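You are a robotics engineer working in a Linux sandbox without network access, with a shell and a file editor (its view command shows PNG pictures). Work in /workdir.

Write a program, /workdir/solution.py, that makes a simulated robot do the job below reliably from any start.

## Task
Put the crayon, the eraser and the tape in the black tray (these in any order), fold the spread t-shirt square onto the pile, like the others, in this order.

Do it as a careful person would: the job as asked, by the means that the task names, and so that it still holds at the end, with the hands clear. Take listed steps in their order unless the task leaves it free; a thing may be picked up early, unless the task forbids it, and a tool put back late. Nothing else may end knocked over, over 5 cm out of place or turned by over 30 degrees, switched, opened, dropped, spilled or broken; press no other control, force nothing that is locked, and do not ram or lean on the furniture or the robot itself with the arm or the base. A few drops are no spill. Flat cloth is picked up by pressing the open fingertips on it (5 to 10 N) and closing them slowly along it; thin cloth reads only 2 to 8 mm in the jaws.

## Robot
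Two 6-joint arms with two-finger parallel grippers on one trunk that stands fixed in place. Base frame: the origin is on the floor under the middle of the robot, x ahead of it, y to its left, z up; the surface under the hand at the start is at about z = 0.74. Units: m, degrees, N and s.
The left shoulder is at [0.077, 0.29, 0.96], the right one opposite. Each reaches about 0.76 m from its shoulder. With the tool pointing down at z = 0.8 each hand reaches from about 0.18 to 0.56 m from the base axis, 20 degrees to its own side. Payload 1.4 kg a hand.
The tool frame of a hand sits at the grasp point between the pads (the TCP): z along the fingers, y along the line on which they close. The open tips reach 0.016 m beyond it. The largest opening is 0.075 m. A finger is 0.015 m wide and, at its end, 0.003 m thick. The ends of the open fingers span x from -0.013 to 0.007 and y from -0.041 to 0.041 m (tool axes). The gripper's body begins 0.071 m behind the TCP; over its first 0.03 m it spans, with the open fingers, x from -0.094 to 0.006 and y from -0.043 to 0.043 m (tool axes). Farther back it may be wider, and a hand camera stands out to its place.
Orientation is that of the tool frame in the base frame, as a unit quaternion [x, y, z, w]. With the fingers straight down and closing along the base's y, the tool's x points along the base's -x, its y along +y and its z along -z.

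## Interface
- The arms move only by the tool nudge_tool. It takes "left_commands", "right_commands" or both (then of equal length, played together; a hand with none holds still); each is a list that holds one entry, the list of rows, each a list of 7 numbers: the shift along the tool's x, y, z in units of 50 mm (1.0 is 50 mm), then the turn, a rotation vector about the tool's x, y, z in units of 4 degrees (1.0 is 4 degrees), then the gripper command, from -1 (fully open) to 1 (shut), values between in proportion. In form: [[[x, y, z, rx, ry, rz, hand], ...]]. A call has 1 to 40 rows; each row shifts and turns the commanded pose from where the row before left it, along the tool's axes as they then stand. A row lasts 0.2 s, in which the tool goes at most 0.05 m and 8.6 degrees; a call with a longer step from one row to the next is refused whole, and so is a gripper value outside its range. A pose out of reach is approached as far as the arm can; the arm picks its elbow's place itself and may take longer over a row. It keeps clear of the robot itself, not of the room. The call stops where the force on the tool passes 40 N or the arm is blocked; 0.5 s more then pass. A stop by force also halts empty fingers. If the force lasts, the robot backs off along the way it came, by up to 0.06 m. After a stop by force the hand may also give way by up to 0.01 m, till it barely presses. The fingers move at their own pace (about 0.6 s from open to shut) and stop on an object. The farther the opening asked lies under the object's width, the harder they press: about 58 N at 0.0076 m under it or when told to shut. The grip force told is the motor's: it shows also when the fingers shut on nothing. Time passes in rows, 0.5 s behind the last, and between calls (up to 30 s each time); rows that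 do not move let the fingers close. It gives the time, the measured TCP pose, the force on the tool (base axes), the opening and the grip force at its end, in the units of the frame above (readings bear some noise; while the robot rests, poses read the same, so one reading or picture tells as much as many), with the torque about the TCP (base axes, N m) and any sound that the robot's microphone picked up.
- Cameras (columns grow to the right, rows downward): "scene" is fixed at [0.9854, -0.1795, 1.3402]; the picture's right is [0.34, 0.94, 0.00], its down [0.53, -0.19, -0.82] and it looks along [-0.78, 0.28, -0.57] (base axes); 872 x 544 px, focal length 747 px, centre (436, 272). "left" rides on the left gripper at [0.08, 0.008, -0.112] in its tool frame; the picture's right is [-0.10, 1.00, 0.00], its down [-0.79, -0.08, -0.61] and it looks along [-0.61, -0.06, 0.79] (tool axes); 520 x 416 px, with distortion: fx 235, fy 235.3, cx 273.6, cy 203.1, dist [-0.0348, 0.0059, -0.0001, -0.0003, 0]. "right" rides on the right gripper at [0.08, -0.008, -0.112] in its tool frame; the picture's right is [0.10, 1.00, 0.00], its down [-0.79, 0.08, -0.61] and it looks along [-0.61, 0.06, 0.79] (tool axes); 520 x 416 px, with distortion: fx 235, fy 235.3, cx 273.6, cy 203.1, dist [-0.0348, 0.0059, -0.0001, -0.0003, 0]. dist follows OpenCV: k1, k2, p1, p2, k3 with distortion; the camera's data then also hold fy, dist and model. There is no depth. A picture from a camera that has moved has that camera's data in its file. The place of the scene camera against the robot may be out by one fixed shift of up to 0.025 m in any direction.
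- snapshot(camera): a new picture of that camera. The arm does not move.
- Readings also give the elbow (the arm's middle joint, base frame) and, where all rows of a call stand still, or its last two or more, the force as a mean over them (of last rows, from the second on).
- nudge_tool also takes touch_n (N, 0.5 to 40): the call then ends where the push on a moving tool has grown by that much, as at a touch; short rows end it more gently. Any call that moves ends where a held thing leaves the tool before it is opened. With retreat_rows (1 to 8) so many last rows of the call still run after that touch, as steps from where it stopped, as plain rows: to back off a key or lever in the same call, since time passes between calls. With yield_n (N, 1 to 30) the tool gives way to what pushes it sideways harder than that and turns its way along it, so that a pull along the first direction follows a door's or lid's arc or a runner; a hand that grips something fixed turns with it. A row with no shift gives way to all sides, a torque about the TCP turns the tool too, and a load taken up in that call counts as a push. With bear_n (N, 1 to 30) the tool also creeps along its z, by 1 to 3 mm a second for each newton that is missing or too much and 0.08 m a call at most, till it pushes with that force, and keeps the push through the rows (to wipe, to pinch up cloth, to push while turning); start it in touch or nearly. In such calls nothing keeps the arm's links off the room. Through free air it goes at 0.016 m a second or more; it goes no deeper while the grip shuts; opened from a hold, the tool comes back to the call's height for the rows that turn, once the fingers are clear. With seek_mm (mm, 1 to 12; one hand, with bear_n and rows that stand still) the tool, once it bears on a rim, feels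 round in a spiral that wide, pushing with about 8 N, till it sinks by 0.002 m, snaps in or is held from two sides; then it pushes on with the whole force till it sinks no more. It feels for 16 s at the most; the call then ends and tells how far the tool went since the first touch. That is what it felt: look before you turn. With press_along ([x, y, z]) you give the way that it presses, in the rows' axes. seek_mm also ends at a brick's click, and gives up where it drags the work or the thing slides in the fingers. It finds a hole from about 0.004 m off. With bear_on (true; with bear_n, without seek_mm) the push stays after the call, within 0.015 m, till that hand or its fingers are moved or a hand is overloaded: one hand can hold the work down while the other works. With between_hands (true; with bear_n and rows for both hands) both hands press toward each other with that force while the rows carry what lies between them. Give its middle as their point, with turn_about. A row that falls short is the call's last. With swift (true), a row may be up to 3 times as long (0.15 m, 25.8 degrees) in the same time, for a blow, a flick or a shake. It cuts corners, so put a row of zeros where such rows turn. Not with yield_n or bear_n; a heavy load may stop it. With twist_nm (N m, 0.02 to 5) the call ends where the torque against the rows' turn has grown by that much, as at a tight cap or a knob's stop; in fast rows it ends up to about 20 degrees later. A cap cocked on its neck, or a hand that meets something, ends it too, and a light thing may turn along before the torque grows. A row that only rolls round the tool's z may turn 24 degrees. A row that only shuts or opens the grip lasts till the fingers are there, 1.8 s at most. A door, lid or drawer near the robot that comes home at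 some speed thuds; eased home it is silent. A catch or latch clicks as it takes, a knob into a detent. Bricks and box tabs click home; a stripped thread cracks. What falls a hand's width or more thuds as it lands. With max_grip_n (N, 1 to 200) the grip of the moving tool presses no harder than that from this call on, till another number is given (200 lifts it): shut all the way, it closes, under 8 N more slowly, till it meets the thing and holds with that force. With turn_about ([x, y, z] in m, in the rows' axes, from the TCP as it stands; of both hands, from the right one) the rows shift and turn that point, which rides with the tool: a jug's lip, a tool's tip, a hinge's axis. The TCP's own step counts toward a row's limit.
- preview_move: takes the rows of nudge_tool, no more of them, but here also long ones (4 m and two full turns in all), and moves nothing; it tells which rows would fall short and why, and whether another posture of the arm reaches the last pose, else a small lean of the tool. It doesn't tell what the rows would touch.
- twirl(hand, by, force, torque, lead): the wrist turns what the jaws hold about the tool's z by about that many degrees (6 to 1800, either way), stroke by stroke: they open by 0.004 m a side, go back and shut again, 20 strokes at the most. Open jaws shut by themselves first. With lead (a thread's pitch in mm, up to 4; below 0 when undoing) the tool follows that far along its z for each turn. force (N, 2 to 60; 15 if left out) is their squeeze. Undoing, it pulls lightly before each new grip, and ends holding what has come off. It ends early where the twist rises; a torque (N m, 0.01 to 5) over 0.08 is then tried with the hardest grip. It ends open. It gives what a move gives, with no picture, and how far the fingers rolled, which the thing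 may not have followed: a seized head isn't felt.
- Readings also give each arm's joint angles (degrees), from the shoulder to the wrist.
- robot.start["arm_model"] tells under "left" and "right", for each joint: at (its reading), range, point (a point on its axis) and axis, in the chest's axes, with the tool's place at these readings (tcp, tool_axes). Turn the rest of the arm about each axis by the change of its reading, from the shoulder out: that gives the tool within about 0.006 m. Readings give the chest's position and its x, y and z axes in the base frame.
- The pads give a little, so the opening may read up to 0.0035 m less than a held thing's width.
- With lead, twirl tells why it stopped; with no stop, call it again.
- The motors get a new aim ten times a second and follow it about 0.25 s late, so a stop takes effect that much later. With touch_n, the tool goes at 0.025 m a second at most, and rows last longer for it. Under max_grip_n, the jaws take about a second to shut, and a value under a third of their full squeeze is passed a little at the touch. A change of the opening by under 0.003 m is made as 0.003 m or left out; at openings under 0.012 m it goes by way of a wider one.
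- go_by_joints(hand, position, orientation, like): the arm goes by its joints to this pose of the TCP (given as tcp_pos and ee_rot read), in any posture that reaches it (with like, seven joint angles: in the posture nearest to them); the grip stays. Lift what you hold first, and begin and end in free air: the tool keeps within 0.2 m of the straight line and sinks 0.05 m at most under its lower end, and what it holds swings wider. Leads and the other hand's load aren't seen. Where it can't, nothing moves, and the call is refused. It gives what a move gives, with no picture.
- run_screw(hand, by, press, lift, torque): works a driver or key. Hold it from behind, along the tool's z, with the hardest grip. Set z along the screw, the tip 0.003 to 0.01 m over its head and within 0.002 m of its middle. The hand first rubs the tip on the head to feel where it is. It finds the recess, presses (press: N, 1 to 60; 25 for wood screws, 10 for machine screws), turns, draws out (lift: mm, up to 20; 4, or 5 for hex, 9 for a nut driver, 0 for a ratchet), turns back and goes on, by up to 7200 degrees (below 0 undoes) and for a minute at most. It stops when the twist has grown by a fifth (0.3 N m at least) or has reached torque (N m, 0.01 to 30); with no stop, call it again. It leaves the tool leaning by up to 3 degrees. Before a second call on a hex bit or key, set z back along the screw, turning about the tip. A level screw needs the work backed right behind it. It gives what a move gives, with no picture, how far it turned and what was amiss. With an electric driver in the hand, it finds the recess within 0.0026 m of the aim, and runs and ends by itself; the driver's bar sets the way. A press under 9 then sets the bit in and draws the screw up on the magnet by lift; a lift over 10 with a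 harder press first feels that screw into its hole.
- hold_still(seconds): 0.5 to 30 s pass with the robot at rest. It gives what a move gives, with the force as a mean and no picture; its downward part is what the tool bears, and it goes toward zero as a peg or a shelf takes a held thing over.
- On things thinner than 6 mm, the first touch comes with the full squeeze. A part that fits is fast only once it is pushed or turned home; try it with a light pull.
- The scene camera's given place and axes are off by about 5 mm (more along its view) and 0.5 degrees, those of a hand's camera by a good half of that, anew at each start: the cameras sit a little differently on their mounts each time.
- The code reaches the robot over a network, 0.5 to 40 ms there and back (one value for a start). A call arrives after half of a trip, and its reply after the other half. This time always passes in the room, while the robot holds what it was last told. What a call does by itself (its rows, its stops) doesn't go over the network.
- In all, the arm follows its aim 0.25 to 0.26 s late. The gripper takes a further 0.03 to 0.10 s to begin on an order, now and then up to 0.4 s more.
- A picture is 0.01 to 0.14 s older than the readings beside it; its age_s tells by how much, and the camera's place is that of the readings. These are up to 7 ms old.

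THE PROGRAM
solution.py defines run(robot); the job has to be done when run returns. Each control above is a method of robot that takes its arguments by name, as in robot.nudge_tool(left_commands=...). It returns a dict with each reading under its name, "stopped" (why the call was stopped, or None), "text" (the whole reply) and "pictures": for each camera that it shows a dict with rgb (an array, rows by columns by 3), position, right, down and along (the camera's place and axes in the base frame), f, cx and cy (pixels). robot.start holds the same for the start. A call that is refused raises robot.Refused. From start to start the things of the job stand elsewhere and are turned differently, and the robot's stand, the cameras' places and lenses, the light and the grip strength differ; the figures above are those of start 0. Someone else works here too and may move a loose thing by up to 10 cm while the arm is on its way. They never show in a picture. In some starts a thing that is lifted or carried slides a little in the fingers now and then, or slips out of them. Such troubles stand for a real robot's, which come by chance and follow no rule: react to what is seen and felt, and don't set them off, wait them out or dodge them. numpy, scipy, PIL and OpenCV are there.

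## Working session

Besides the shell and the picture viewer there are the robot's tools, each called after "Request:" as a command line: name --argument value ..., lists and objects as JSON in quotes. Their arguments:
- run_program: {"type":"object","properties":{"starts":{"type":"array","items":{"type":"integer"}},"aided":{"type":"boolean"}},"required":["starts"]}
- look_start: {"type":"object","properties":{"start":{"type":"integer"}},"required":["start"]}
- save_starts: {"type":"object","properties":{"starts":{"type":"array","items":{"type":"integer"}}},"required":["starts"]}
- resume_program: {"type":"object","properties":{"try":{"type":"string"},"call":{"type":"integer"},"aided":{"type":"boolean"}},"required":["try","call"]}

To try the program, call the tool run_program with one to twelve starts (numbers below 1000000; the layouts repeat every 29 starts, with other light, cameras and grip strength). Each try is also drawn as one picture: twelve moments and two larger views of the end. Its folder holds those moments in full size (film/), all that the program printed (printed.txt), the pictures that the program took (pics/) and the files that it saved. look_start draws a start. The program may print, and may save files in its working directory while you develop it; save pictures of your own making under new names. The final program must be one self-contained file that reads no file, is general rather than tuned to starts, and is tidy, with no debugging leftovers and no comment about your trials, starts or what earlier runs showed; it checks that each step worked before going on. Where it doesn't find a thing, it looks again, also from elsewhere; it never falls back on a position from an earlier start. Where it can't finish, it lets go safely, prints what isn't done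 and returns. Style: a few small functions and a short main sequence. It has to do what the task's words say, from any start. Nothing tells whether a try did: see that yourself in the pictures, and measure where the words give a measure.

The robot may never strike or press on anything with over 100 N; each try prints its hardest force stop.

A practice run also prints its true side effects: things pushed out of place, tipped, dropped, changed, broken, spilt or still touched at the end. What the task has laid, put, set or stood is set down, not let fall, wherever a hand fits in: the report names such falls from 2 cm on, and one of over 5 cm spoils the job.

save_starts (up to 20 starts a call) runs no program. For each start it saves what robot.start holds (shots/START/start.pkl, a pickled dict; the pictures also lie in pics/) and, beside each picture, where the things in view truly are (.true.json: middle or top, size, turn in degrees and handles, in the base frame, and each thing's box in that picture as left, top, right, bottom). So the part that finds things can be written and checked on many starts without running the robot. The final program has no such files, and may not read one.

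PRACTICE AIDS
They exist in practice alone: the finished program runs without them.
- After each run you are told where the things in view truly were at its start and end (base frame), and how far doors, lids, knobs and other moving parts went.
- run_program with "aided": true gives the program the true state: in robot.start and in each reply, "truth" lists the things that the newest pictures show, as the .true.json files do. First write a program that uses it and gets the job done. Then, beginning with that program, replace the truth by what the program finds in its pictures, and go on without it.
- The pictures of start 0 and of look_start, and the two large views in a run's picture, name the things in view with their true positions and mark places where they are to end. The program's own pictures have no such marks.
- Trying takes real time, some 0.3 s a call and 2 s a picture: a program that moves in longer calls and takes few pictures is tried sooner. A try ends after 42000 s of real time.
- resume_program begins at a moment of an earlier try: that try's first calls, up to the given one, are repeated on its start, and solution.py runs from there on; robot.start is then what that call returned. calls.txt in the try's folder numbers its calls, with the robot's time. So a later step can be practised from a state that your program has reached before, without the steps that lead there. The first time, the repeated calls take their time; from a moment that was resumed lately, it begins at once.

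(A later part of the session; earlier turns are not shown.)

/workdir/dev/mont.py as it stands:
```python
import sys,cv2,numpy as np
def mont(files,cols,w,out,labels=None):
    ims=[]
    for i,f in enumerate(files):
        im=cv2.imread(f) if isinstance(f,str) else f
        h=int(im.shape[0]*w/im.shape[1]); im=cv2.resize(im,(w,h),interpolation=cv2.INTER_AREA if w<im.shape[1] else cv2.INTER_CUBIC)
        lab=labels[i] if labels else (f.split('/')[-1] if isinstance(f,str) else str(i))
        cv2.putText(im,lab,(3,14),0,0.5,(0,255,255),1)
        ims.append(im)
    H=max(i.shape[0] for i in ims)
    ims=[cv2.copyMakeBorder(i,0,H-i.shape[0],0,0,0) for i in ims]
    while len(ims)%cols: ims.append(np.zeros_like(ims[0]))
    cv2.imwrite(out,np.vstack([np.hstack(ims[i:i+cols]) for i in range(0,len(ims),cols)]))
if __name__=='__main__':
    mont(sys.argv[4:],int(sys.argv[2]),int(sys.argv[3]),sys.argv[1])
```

View /workdir/dev/m1.png

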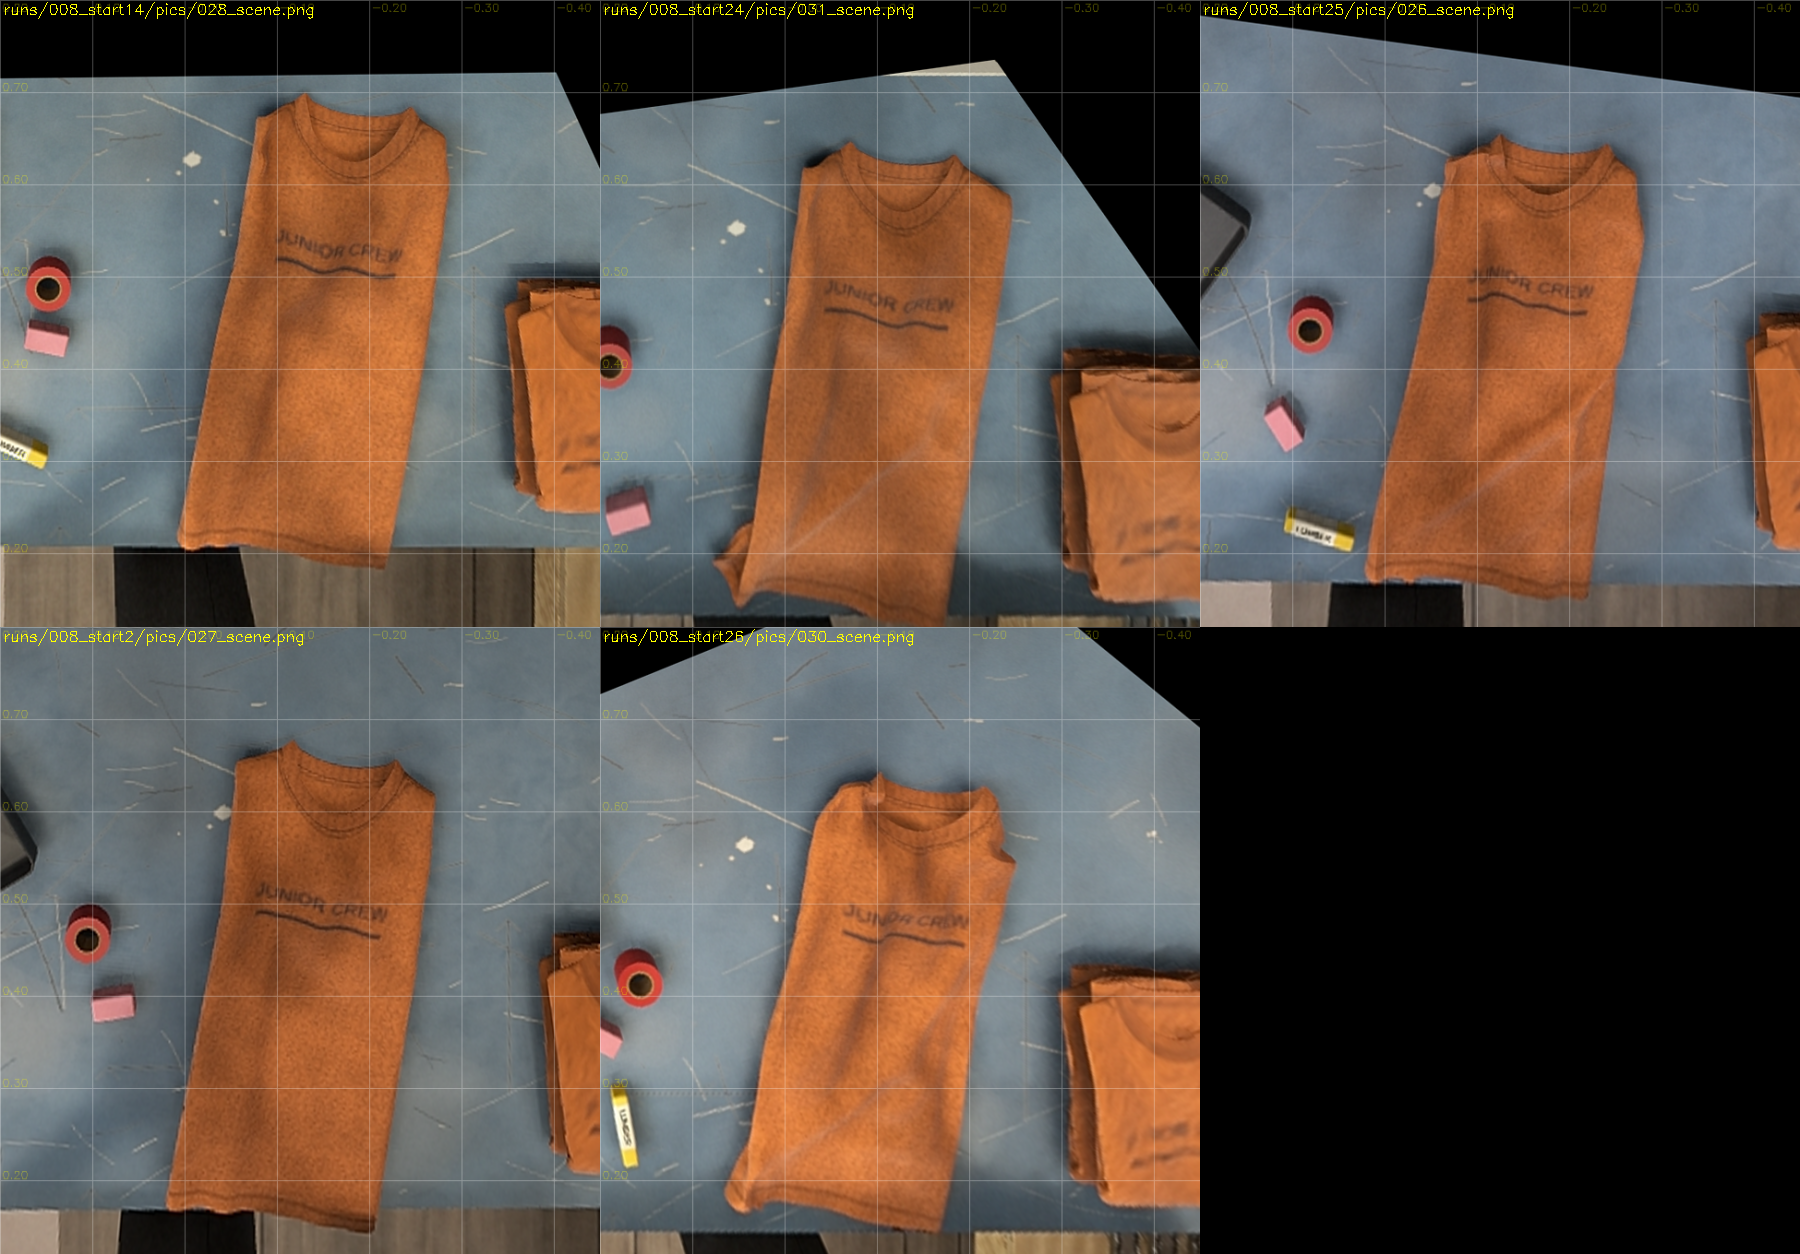

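```bash
cd /workdir; python3 - <<'E'
import sys,glob; sys.path.insert(0,'dev')
from mont import mont
fs=[]
for s in (14,24):
    a=sorted(glob.glob(f'runs/008_start{s}/pics/*scene.png')); l=sorted(glob.glob(f'runs/008_start{s}/pics/*left.png'))
    fs+=a[-4:-1]+[l[-2]]
mont(fs,4,480,'dev/m1.png')
E
for s in 24 26 14; do grep TRUTH runs/008_start$s/printed.txt | sed -n 's/.*own_corners.: \(.*\), .lies.*neck.: \(.*\)}/\1 \2/p' | uniq | tail -7; echo; done
```

```text
[[0.19, 0.091, 0.742], [0.19, -0.247, 0.742], [0.577, -0.343, 0.742], [0.575, 0.205, 0.742]] [0.675, -0.069, 0.742]
[[0.18, 0.077, 0.742], [0.185, -0.239, 0.743], [0.573, -0.339, 0.742], [0.562, 0.208, 0.742]] [0.667, -0.063, 0.742]
[[0.187, 0.076, 0.742], [0.193, -0.236, 0.743], [0.581, -0.324, 0.742], [0.573, 0.196, 0.741]] [0.674, -0.048, 0.742]
[[0.178, 0.023, 1.08], [0.166, -0.035, 0.847], [0.545, -0.087, 0.744], [0.561, -0.042, 0.949]] [0.64, -0.091, 1.017]
[[0.157, -0.132, 0.915], [0.165, -0.119, 0.742], [0.558, -0.086, 0.748], [0.535, -0.201, 0.822]] [0.624, -0.244, 0.872]
[[0.206, 0.072, 0.742], [0.167, -0.1, 0.742], [0.559, -0.079, 0.741], [0.547, -0.126, 0.744]] [0.643, -0.12, 0.742]
[[0.207, 0.069, 0.742], [0.167, -0.1, 0.742], [0.559, -0.079, 0.741], [0.547, -0.126, 0.744]] [0.642, -0.121, 0.742]

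[[0.188, 0.072, 0.742], [0.195, -0.233, 0.746], [0.581, -0.323, 0.742], [0.569, 0.199, 0.743]] [0.677, -0.052, 0.742]
[[0.176, 0.023, 1.086], [0.175, -0.032, 0.836], [0.548, -0.094, 0.745], [0.546, -0.003, 0.95]] [0.642, -0.082, 1.006]
[[0.156, -0.136, 0.915], [0.177, -0.111, 0.742], [0.554, -0.1, 0.741], [0.522, -0.173, 0.822]] [0.621, -0.232, 0.863]
[[0.182, 0.051, 0.742], [0.18, -0.073, 0.742], [0.552, -0.095, 0.741], [0.531, -0.093, 0.754]] [0.632, -0.132, 0.749]
[[0.182, 0.051, 0.742], [0.18, -0.073, 0.742], [0.552, -0.095, 0.741], [0.531, -0.093, 0.754]] [0.633, -0.132, 0.75]
[[0.182, 0.051, 0.742], [0.18, -0.073, 0.742], [0.552, -0.095, 0.741], [0.531, -0.093, 0.754]] [0.633, -0.132, 0.751]
[[0.185, 0.049, 0.742], [0.18, -0.073, 0.742], [0.552, -0.096, 0.741], [0.531, -0.094, 0.754]] [0.63, -0.14, 0.742]

[[0.241, 0.045, 0.742], [0.237, -0.291, 0.742], [0.622, -0.392, 0.742], [0.628, 0.155, 0.742]] [0.725, -0.12, 0.742]
[[0.185, 0.043, 0.74], [0.192, -0.272, 0.741], [0.58, -0.366, 0.742], [0.567, 0.173, 0.742]] [0.674, -0.091, 0.742]
[[0.19, 0.044, 0.741], [0.199, -0.266, 0.743], [0.587, -0.352, 0.742], [0.573, 0.165, 0.742]] [0.68, -0.076, 0.742]
[[0.205, -0.038, 1.074], [0.202, -0.06, 0.847], [0.583, -0.121, 0.75], [0.596, -0.076, 0.961]] [0.675, -0.121, 1.026]
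[[0.181, -0.193, 0.908], [0.192, -0.151, 0.74], [0.576, -0.125, 0.741], [0.568, -0.242, 0.811]] [0.649, -0.287, 0.865]
[[0.207, -0.029, 0.742], [0.195, -0.135, 0.74], [0.576, -0.12, 0.741], [0.574, -0.174, 0.748]] [0.671, -0.166, 0.742]
[[0.208, -0.031, 0.742], [0.195, -0.135, 0.74], [0.576, -0.12, 0.741], [0.574, -0.175, 0.746]] [0.67, -0.17, 0.742]
```

View /workdir/dev/m1.png

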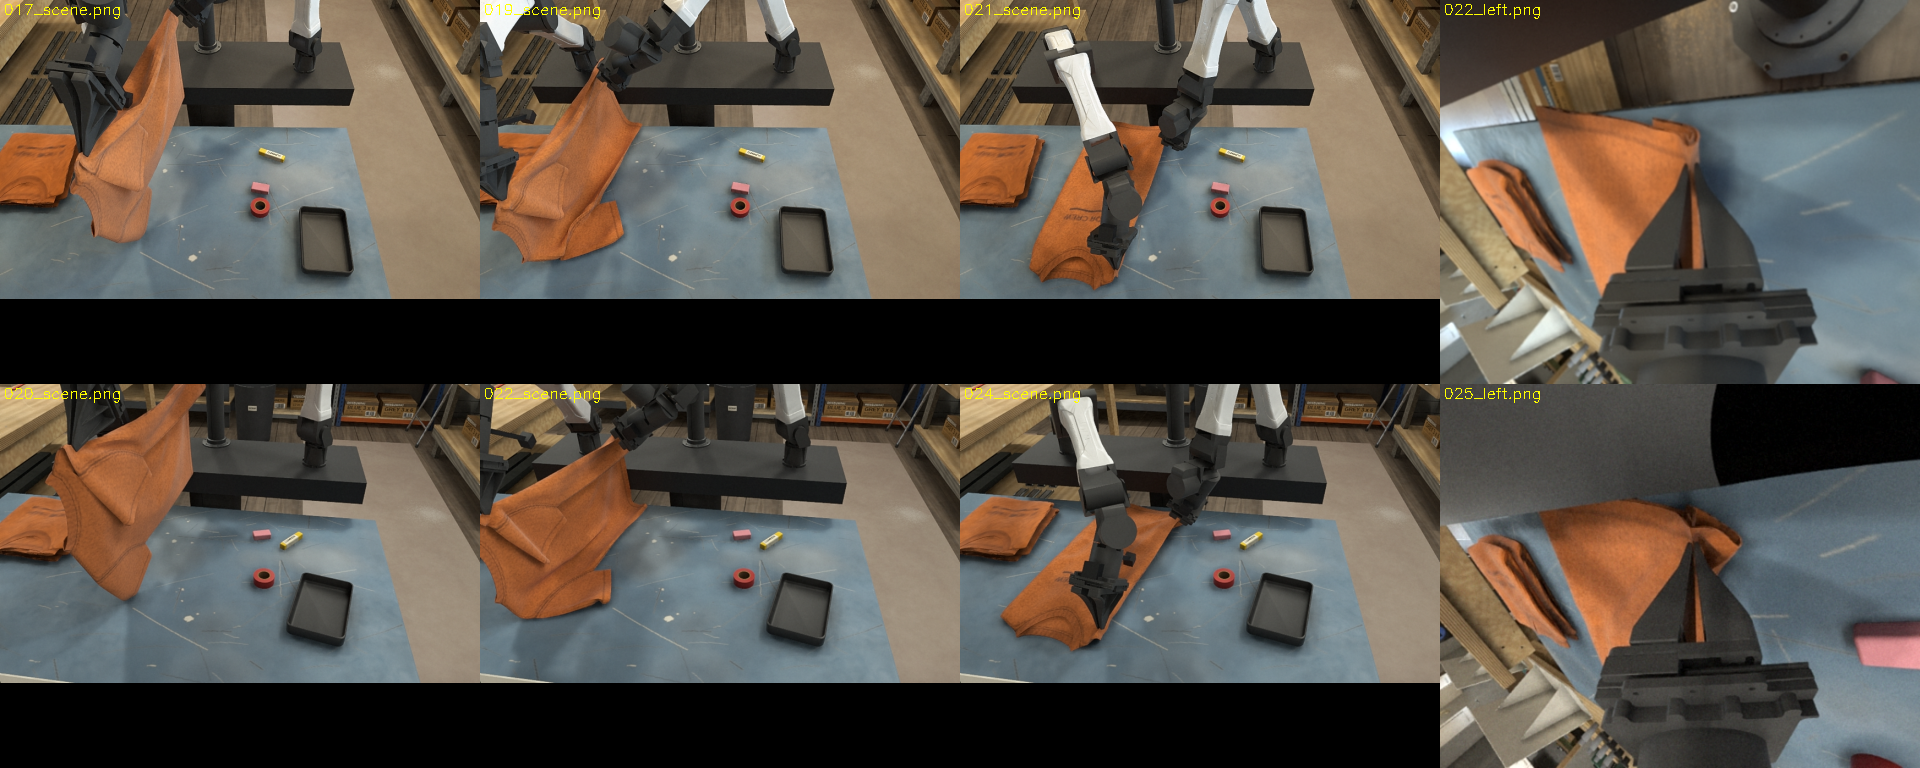

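```bash
cd /workdir && ls -la . dev runs | head -120
```

```text
.:
total 48
drwxr-xr-x  7 agent agent  4096 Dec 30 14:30 .
drwxr-xr-x 22 root  root   4096 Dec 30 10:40 ..
drwxr-xr-x  2 agent agent  4096 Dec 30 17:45 dev
drwxr-xr-x  2 agent agent  4096 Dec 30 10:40 pics
drwxr-xr-x 15 agent agent  4096 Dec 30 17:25 runs
drwxr-xr-x 42 agent agent  4096 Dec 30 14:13 shots
-rw-r--r--  1 agent agent 13291 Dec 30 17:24 solution.py
drwxr-xr-x  3 agent agent  4096 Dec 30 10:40 start0

dev:
total 8192
drwxr-xr-x 2 agent agent    4096 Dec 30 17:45 .
drwxr-xr-x 7 agent agent    4096 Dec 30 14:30 ..
-rw-r--r-- 1 agent agent     343 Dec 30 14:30 beam.py
-rw-r--r-- 1 agent agent    1387 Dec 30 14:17 e1.py
-rw-r--r-- 1 agent agent    2770 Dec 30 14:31 e2.py
-rw-r--r-- 1 agent agent     582 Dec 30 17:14 e3.py
-rw-r--r-- 1 agent agent     929 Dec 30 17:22 e4.py
-rw-r--r-- 1 agent agent     605 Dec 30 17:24 e5.py
-rw-r--r-- 1 agent agent    1083 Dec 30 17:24 ids.py
-rw-r--r-- 1 agent agent    7866 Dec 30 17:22 lib0.py
-rw-r--r-- 1 agent agent 1809334 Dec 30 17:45 m1.png
-rw-r--r-- 1 agent agent 3323614 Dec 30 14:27 m2.png
-rw-r--r-- 1 agent agent     809 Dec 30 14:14 mont.py
-rw-r--r-- 1 agent agent 1753737 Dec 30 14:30 o.png
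-rw-r--r-- 1 agent agent    1293 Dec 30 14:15 ortho.py
-rw-r--r-- 1 agent agent 1418712 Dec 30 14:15 p.png
-rw-r--r-- 1 agent agent    3737 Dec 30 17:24 plan1.py
-rw-r--r-- 1 agent agent     714 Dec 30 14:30 reach.py
-rw-r--r-- 1 agent agent     323 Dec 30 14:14 t2.py
-rw-r--r-- 1 agent agent     693 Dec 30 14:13 table.py
-rw-r--r-- 1 agent agent     527 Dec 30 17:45 top.py

runs:
total 60
drwxr-xr-x 15 agent agent 4096 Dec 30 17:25 .
drwxr-xr-x  7 agent agent 4096 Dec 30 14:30 ..
drwxr-xr-x  3 agent agent 4096 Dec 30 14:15 003_start28
drwxr-xr-x  4 agent agent 4096 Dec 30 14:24 004_start28
drwxr-xr-x  4 agent agent 4096 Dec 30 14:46 005_start20
drwxr-xr-x  4 agent agent 4096 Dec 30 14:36 005_start28
drwxr-xr-x  4 agent agent 4096 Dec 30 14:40 005_start9
drwxr-xr-x  4 agent agent 4096 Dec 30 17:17 006_start28
drwxr-xr-x  4 agent agent 4096 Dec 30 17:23 007_start28
drwxr-xr-x  4 agent agent 4096 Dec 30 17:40 008_start14
drwxr-xr-x  4 agent agent 4096 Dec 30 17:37 008_start2
drwxr-xr-x  4 agent agent 4096 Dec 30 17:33 008_start20
drwxr-xr-x  4 agent agent 4096 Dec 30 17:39 008_start24
drwxr-xr-x  4 agent agent 4096 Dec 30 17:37 008_start25
drwxr-xr-x  4 agent agent 4096 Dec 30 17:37 008_start26
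```

```bash
cd /workdir && cat dev/lib0.py && cat dev/plan1.py && cat dev/e5.py
```

```text
import time, pickle
import numpy as np, cv2
from scipy.spatial.transform import Rotation as Rot, Slerp
np.set_printoptions(precision=4, suppress=True, linewidth=160)
BASE = {'left': np.array([0.06, 0.30]), 'right': np.array([0.06, -0.30])}
DOWN = Rot.from_quat([0, 1, 0, 0])

def ik(hand, p, R):
    M = R.as_matrix(); z = M[:, 2]
    w6 = np.asarray(p) - 0.1665 * z - 0.044 * M[:, 0]
    d = w6[:2] - BASE[hand]; az = np.arctan2(d[1], d[0])
    er = np.array([np.cos(az), np.sin(az), 0]); et = np.array([-np.sin(az), np.cos(az), 0])
    pitch = np.arctan2(z @ er, z[2]) % (2 * np.pi)
    q6 = np.arcsin(np.clip(z @ et, -1, 1))
    r = np.hypot(*d) - 0.02 - 0.074 * np.sin(pitch); h = w6[2] - 0.96 - 0.074 * np.cos(pitch)
    c = (r * r + h * h - 0.264 ** 2 - 0.2523 ** 2) / (2 * 0.264 * 0.2523)
    if abs(c) > 1: return None
    e = np.arccos(c)
    q2 = np.arctan2(r, h) - np.arctan2(0.2523 * np.sin(e), 0.264 + 0.2523 * np.cos(e))
    q4 = e + np.radians(13.77)
    x0 = np.cos(pitch) * er - np.sin(pitch) * np.array([0, 0, 1.])
    q7 = np.arctan2(np.cross(x0, M[:, 0]) @ z, x0 @ M[:, 0])
    return np.degrees([az, q2, q4, pitch - q2 - q4, q6, q7])

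def feasible(hand, p, R, elbow=30):
    q = ik(hand, p, R)
    return q is not None and elbow < q[2] < 170 and abs(q[3]) < 86 and abs(q[4]) < 80 and abs(q[5]) < 115 and -80 < q[1] < 112

def pose(yaw=0., lean=0., toward=0.):
    """fingers down, turned by yaw about z, tips leaned by lean toward the azimuth"""
    a = np.radians(toward)
    return Rot.from_rotvec(np.radians(lean) * np.array([np.sin(a), -np.cos(a), 0])) * Rot.from_euler('z', yaw, degrees=True) * DOWN

def notes(text):
    return ' | '.join(l for l in text.split('\n') if not l.startswith(('t:', 'left_', 'right_', 'chest', 'left joints allow', 'right joints allow')))

class Bot:
    def __init__(s, robot):
        s.r = robot; s.last = robot.start; s.n = 0; s.err = {}
        s.cmd = {h: s.at(h) for h in BASE}
        s.grip = {h: (-1. if s.last[h + '_opening'] > 0.07 else 1. if s.last[h+'_grip_force']>5 else 1-2*s.last[h + '_opening']/0.075) for h in BASE}
    def at(s, h):
        return np.array(s.last[h + '_tcp_pos']), Rot.from_quat(s.last[h + '_ee_rot'])
    def show(s, tag, hs=('left', 'right')):
        for h in hs:
            p, R = s.at(h); c, C = s.cmd[h]
            print(f"{tag:10s} t={s.last['t']:.1f} {h[0]} p={p} err={np.round((p-c+s.err.pop(h,0))*1000,1)} rot={np.round((R*C.inv()).as_rotvec(degrees=True),1)} F={s.last[h+'_ft_force']} op={s.last[h+'_opening']} gf={s.last[h+'_grip_force']} stop={(s.last['stopped'] or '')[:110]} wall={time.time()-T0:.0f}")
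    def play(s, paths, **kw):
        """paths: hand -> list of (p, R, grip), one per row"""
        n = len(next(iter(paths.values())))
        for i in range(0, n, 40):
            args = {}
            for h, path in paths.items():
                p0, R0 = s.cmd[h]; rows = []
                for p, R, g in path[i:i + 40]:
                    rows.append([*(R0.inv().apply(p - p0) / 0.05), *((R0.inv() * R).as_rotvec(degrees=True) / 4), round(g, 4)])
                    p0, R0 = p, R
                args[h + '_commands'] = [[[float(v) for v in r] for r in rows]]
                s.cmd[h] = (p0, R0); s.grip[h] = g
            s.last = s.r.nudge_tool(**args, **kw)
            note = notes(s.last['text'])
            if note and not (kw.get('touch_n') and 'as much as was asked' in note): print('   NOTE', note[:600])
            if s.last['stopped'] or any(np.linalg.norm(s.at(h)[0] - s.cmd[h][0]) > 0.03 for h in paths):
                for h in paths: s.cmd[h] = s.at(h)
                break
            for h in paths:
                if np.linalg.norm(s.at(h)[0] - s.cmd[h][0]) > 0.005: s.err[h] = s.at(h)[0] - s.cmd[h][0]; s.cmd[h] = (s.at(h)[0], s.cmd[h][1])
        return s.last
    def preview(s, **goals):
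        args = {}
        for h, (p, R, *_) in goals.items():
            p0, R0 = s.cmd[h]
            args[h + '_commands'] = [[[float(v) for v in [*(R0.inv().apply(p - p0) / 0.05), *((R0.inv() * R).as_rotvec(degrees=True) / 4), s.grip[h]]]]]
        return s.r.preview_move(**args)
    def line(s, h, p, R, g, n, frm=None):
        p0, R0 = frm or s.cmd[h]; g0 = s.grip[h]
        sl = Slerp([0, 1], Rot.concatenate([R0, R]))
        return [(p0 + (p - p0) * t, sl(t), g0 + (g - g0) * t) for t in np.arange(1, n + 1) / n]
    def go(s, step=0.04, n=1, left=None, right=None, **kw):
        goals = {}
        for h, t in (('left', left), ('right', right)):
            if t is None: continue
            t = tuple(t) + (None,) * (3 - len(t))
            p = s.cmd[h][0] if t[0] is None else np.array(t[0], float); R = s.cmd[h][1] if t[1] is None else t[1]
            goals[h] = (p, R, s.grip[h] if t[2] is None else t[2])
            n = max(n, int(np.ceil(np.linalg.norm(p - s.cmd[h][0]) / step)), int(np.ceil(np.degrees((R * s.cmd[h][1].inv()).magnitude()) / 8)))
        return s.play({h: s.line(h, *g, n) for h, g in goals.items()}, **kw)
    def snap(s, cam):
        r = s.r.snapshot(camera=cam)
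        if 'truth' in r:
            for t in r['truth'] if isinstance(r['truth'], list) else r['truth'].get('things', []):
                if t['name'] == 'orange t-shirt': print('   TRUTH', {k: v for k, v in t.items() if k not in ('box', 'name')})
        return r['pictures'][cam]
T0 = time.time()

TIP = 0.012
def tool(yaw=0., pitch=0., roll=0.):
    return Rot.from_euler('ZYX', [yaw, -pitch, roll], degrees=True) * DOWN
def T(tip, R, g=None):
    return (np.array(tip, float) - TIP * R.apply([0, 0, 1]), R, g)
def tip_of(pR):
    return pR[0] + TIP * pR[1].apply([0, 0, 1])
def gv(opening): return 1 - 2 * opening / 0.075
def best(h, tip, yaw, p0=0, r0=0, rolls=range(-70, 71, 2), pitches=range(-30, 91, 2), elbow=35):
    for _, p, r in sorted(((p - p0) ** 2 + (r - r0) ** 2, p, r) for p in pitches for r in rolls):
        if feasible(h, *T(tip, tool(yaw, p, r))[:2], elbow=elbow): return tool(yaw, p, r)
    print('NO POSE', h, tip); return tool(yaw, p0, r0)
def shirt_truth(b, cam='scene'):
    r = b.r.snapshot(camera=cam)
    for t in r['truth']:
        if t['name'] == 'orange t-shirt':
            print('   TRUTH', {k: v for k, v in t.items() if k not in ('box', 'name', 'corners')}); return t
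def pinch(b, hs, rows=3, force=6):
    for h in hs:
        p, R = b.cmd[h]
        b.go(**{h: (p - [0, 0, 0.03],)}, step=0.005, touch_n=3); b.show('touch', [h])
        b.go(**{h: (None, None, 1)}, n=rows, bear_n=force, press_along=[float(v) for v in b.cmd[h][1].inv().apply([0, 0, -1])]); b.show('close', [h])
def follow(b, keys, step=0.03, **kw):
    """keys: list of dict hand -> (tip, R); straight between keys"""
    hs = list(keys[0]); cur = {h: (tip_of(b.cmd[h]), b.cmd[h][1]) for h in hs}; paths = {h: [] for h in hs}
    for k in keys:
        n = max(max(1, int(np.ceil(np.linalg.norm(k[h][0] - cur[h][0]) / step)), int(np.ceil(np.degrees((k[h][1] * cur[h][1].inv()).magnitude()) / 8))) for h in hs)
        for h in hs:
            sl = Slerp([0, 1], Rot.concatenate([cur[h][1], k[h][1]]))
            for t in np.arange(1, n + 1) / n:
                paths[h].append(T(cur[h][0] + (np.array(k[h][0]) - cur[h][0]) * t, sl(t), b.grip[h] if len(k[h]) < 3 else k[h][2]))
            cur[h] = (np.array(k[h][0], float), k[h][1])
    return b.play(paths, **kw)

def preview_keys(b, keys):
    args = {}
    for h in keys[0]:
        p0, R0 = b.cmd[h]; rows = []
        for k in keys:
            p, R, _ = T(*k[h][:2])
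            rows.append([float(v) for v in [*(R0.inv().apply(p - p0) / 0.05), *((R0.inv() * R).as_rotvec(degrees=True) / 4), 1]]); p0, R0 = p, R
        args[h + '_commands'] = [rows]
    import re
    t = b.r.preview_move(**args)['text']
    return ' | '.join(l[0] + ':' + '; '.join(re.findall(r'row \d+: [^;]*; short by [\d.]+ m', l)) if 'short' in l else 'ok' for l in t.split('\n'))
V = 0.1075; U0, U1 = 0.025, 0.45
def which(robot):
    ids = {20: 0.3769, 14: 0.312, 24: None, 25: None, 2: 0.2961, 26: None}
    return IDS[tuple(round(v, 3) for v in robot.start['pictures']['scene']['position'])]
def pitch_of(R): return -(R * DOWN.inv()).as_euler('ZYX', degrees=True)[1]
def strip_frame(hx, cy, phi=-10, yA=0.01):
    a = np.radians(phi); e = np.array([np.cos(a), np.sin(a), 0]); w = np.array([-e[1], e[0], 0])
    A = np.array([max(0.215, hx + 0.0), min(max(cy + 0.12, yA), cy + 0.27), 0.745])
    return A, e, w, phi
def zkey(fr, dw, z, roll=-50, span=U1 - U0 - 0.005):
    A, e, w, phi = fr
    l = A + dw * w + [0, 0, z]; r = l + span * e
    R = best('right', r, phi, rolls=[0]); th = np.radians(pitch_of(R))
    r[2] = max(r[2], 0.772 - 0.124 * np.cos(th) + 0.08 * np.sin(th))
    return {'left': (l, best('left', l, phi, r0=roll, pitches=[-8])), 'right': (r, R)}
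def pinch1(b, h, w0, mode, force=6):
    for k in range(2):
        p, R = b.cmd[h]
        b.go(**{h: (p - [0, 0, 0.03],)}, step=0.005, touch_n=3); b.show('touch', [h])
        kw = dict(bear_n=force, press_along=[float(v) for v in b.cmd[h][1].inv().apply([0, 0, -1])])
        if mode == 'still': b.play({h: [(*b.cmd[h], b.grip[h])] * 2 + [(*b.cmd[h], 1)]}, **kw)
        elif mode == 'soft': b.play({h: [(*b.cmd[h], b.grip[h])] * 2 + [(*b.cmd[h], 1)]}, max_grip_n=40, **kw)
        else: b.play({h: [(*b.cmd[h], b.grip[h])] * 2 + [(*b.cmd[h], gv(w0 / 2)), (*b.cmd[h], 1)]}, **kw)
        b.show('close', [h])
        if b.last[h + '_opening'] > 0.001: return True
        b.go(**{h: (p + [0, 0, 0.012], None, gv(w0 + 0.01))}, n=3); w0 += 0.01; force += 3
    return False
def step1(b, hx, cy, w0, mode, turn=0.215, step=0.03):
    hem = np.array([hx + U0, cy + V, 0.755])
    RL = tool(0, 0)
    b.go(right=T([0.5, -0.33, 0.9], tool(0, 25), gv(w0)), left=T([hem[0], max(hem[1], 0.05), 0.87], RL, gv(w0)))
    follow(b, [{'left': (hem + [0, 0, 0.04], RL)}, {'left': (hem, RL)}]); b.show('low', ['left'])
    if not pinch1(b, 'left', w0, mode): return False
    b.snap('left')
    need = max(0., hx + U1 - 0.635)
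    L = U1 - U0 - 0.12
    gx = max(0.215, hem[0] - need); rest = max(0, need - (hem[0] - gx))
    hgt = max(0.04, np.sqrt(L * L - (L - rest) ** 2) * 0.8)
    sh = np.array([0.6, cy + V, 0.84])
    follow(b, [{'left': ([gx, hem[1] + 0.3 * need, 0.745 + hgt], tool(0, -8, -40)), 'right': ([0.55, -0.28, 0.87], tool(0, 30))}]); b.show('pull', ['left'])
    t = shirt_truth(b)
    neck, tipL = np.array(t['neck'][:2]), np.array(t['own_corners'][3][:2])
    d = tipL - neck; a = np.arctan2(d[1], d[0]) - np.arctan2(0.274, -0.097)
    c, s = np.cos(a), np.sin(a)
    sh = np.array([*(neck + np.array([[c, -s], [s, c]]) @ [U1 - 0.484, V]), 0.755])
    RR = best('right', sh - [0, 0, .015], np.degrees(a), rolls=[0], elbow=30); print('shoulder', sh, np.degrees(a), pitch_of(RR))
    follow(b, [{'right': (sh + [0, 0, 0.04], RR)}, {'right': (sh, RR)}], step=0.04); b.show('low', ['right'])
    if not pinch1(b, 'right', w0, mode): return False
    b.snap('right'); shirt_truth(b)
    fr = strip_frame(hx, cy); print('frame', fr)
    follow(b, [zkey(fr, -0.05, 0.39)], step=0.035); b.show('hang')
    shirt_truth(b)
    follow(b, [zkey(fr, -0.06, 0.365), zkey(fr, -0.14, 0.30), zkey(fr, -turn, 0.225, -60)], step=step); b.show('turn')
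    shirt_truth(b)
    follow(b, [zkey(fr, -0.18, 0.195), zkey(fr, -0.1, 0.125), zkey(fr, -0.03, 0.05, -35), zkey(fr, 0, 0.015, -30)], step=step); b.show('down')
    shirt_truth(b); b.snap('left'); b.snap('right')
    b.go(left=(None, None, gv(0.03)), right=(None, None, gv(0.03)))
    b.go(**{h: (b.cmd[h][0] - 0.04 * b.cmd[h][1].apply([0, 0, 1]) + [0, 0, 0.03],) for h in BASE}, step=0.03)
    return True
def run(robot):
    b = Bot(robot); print('wall', time.time())
    t = [t for t in robot.start['truth'] if t['name'] == 'orange t-shirt'][0]
    hx, cy = t['own_corners'][0][0], t['centre'][1]
    var = {20: (0.04, 'still'), 14: (0.03, 'still'), 24: (0.022, 'still'), 25: (0.03, 'soft'), 2: (0.03, 'two'), 26: (0.022, 'soft')}[which(robot)]
    print(hx, cy, var)
    if step1(b, hx, cy, *var):
        b.go(left=([0.28, 0.1, 0.98], tool(-30), -1), right=([0.33, -0.3, 1.0], tool(20), -1), step=0.045); b.show('away')
        shirt_truth(b); b.snap('left'); b.snap('right')
    print('wall', time.time())
```

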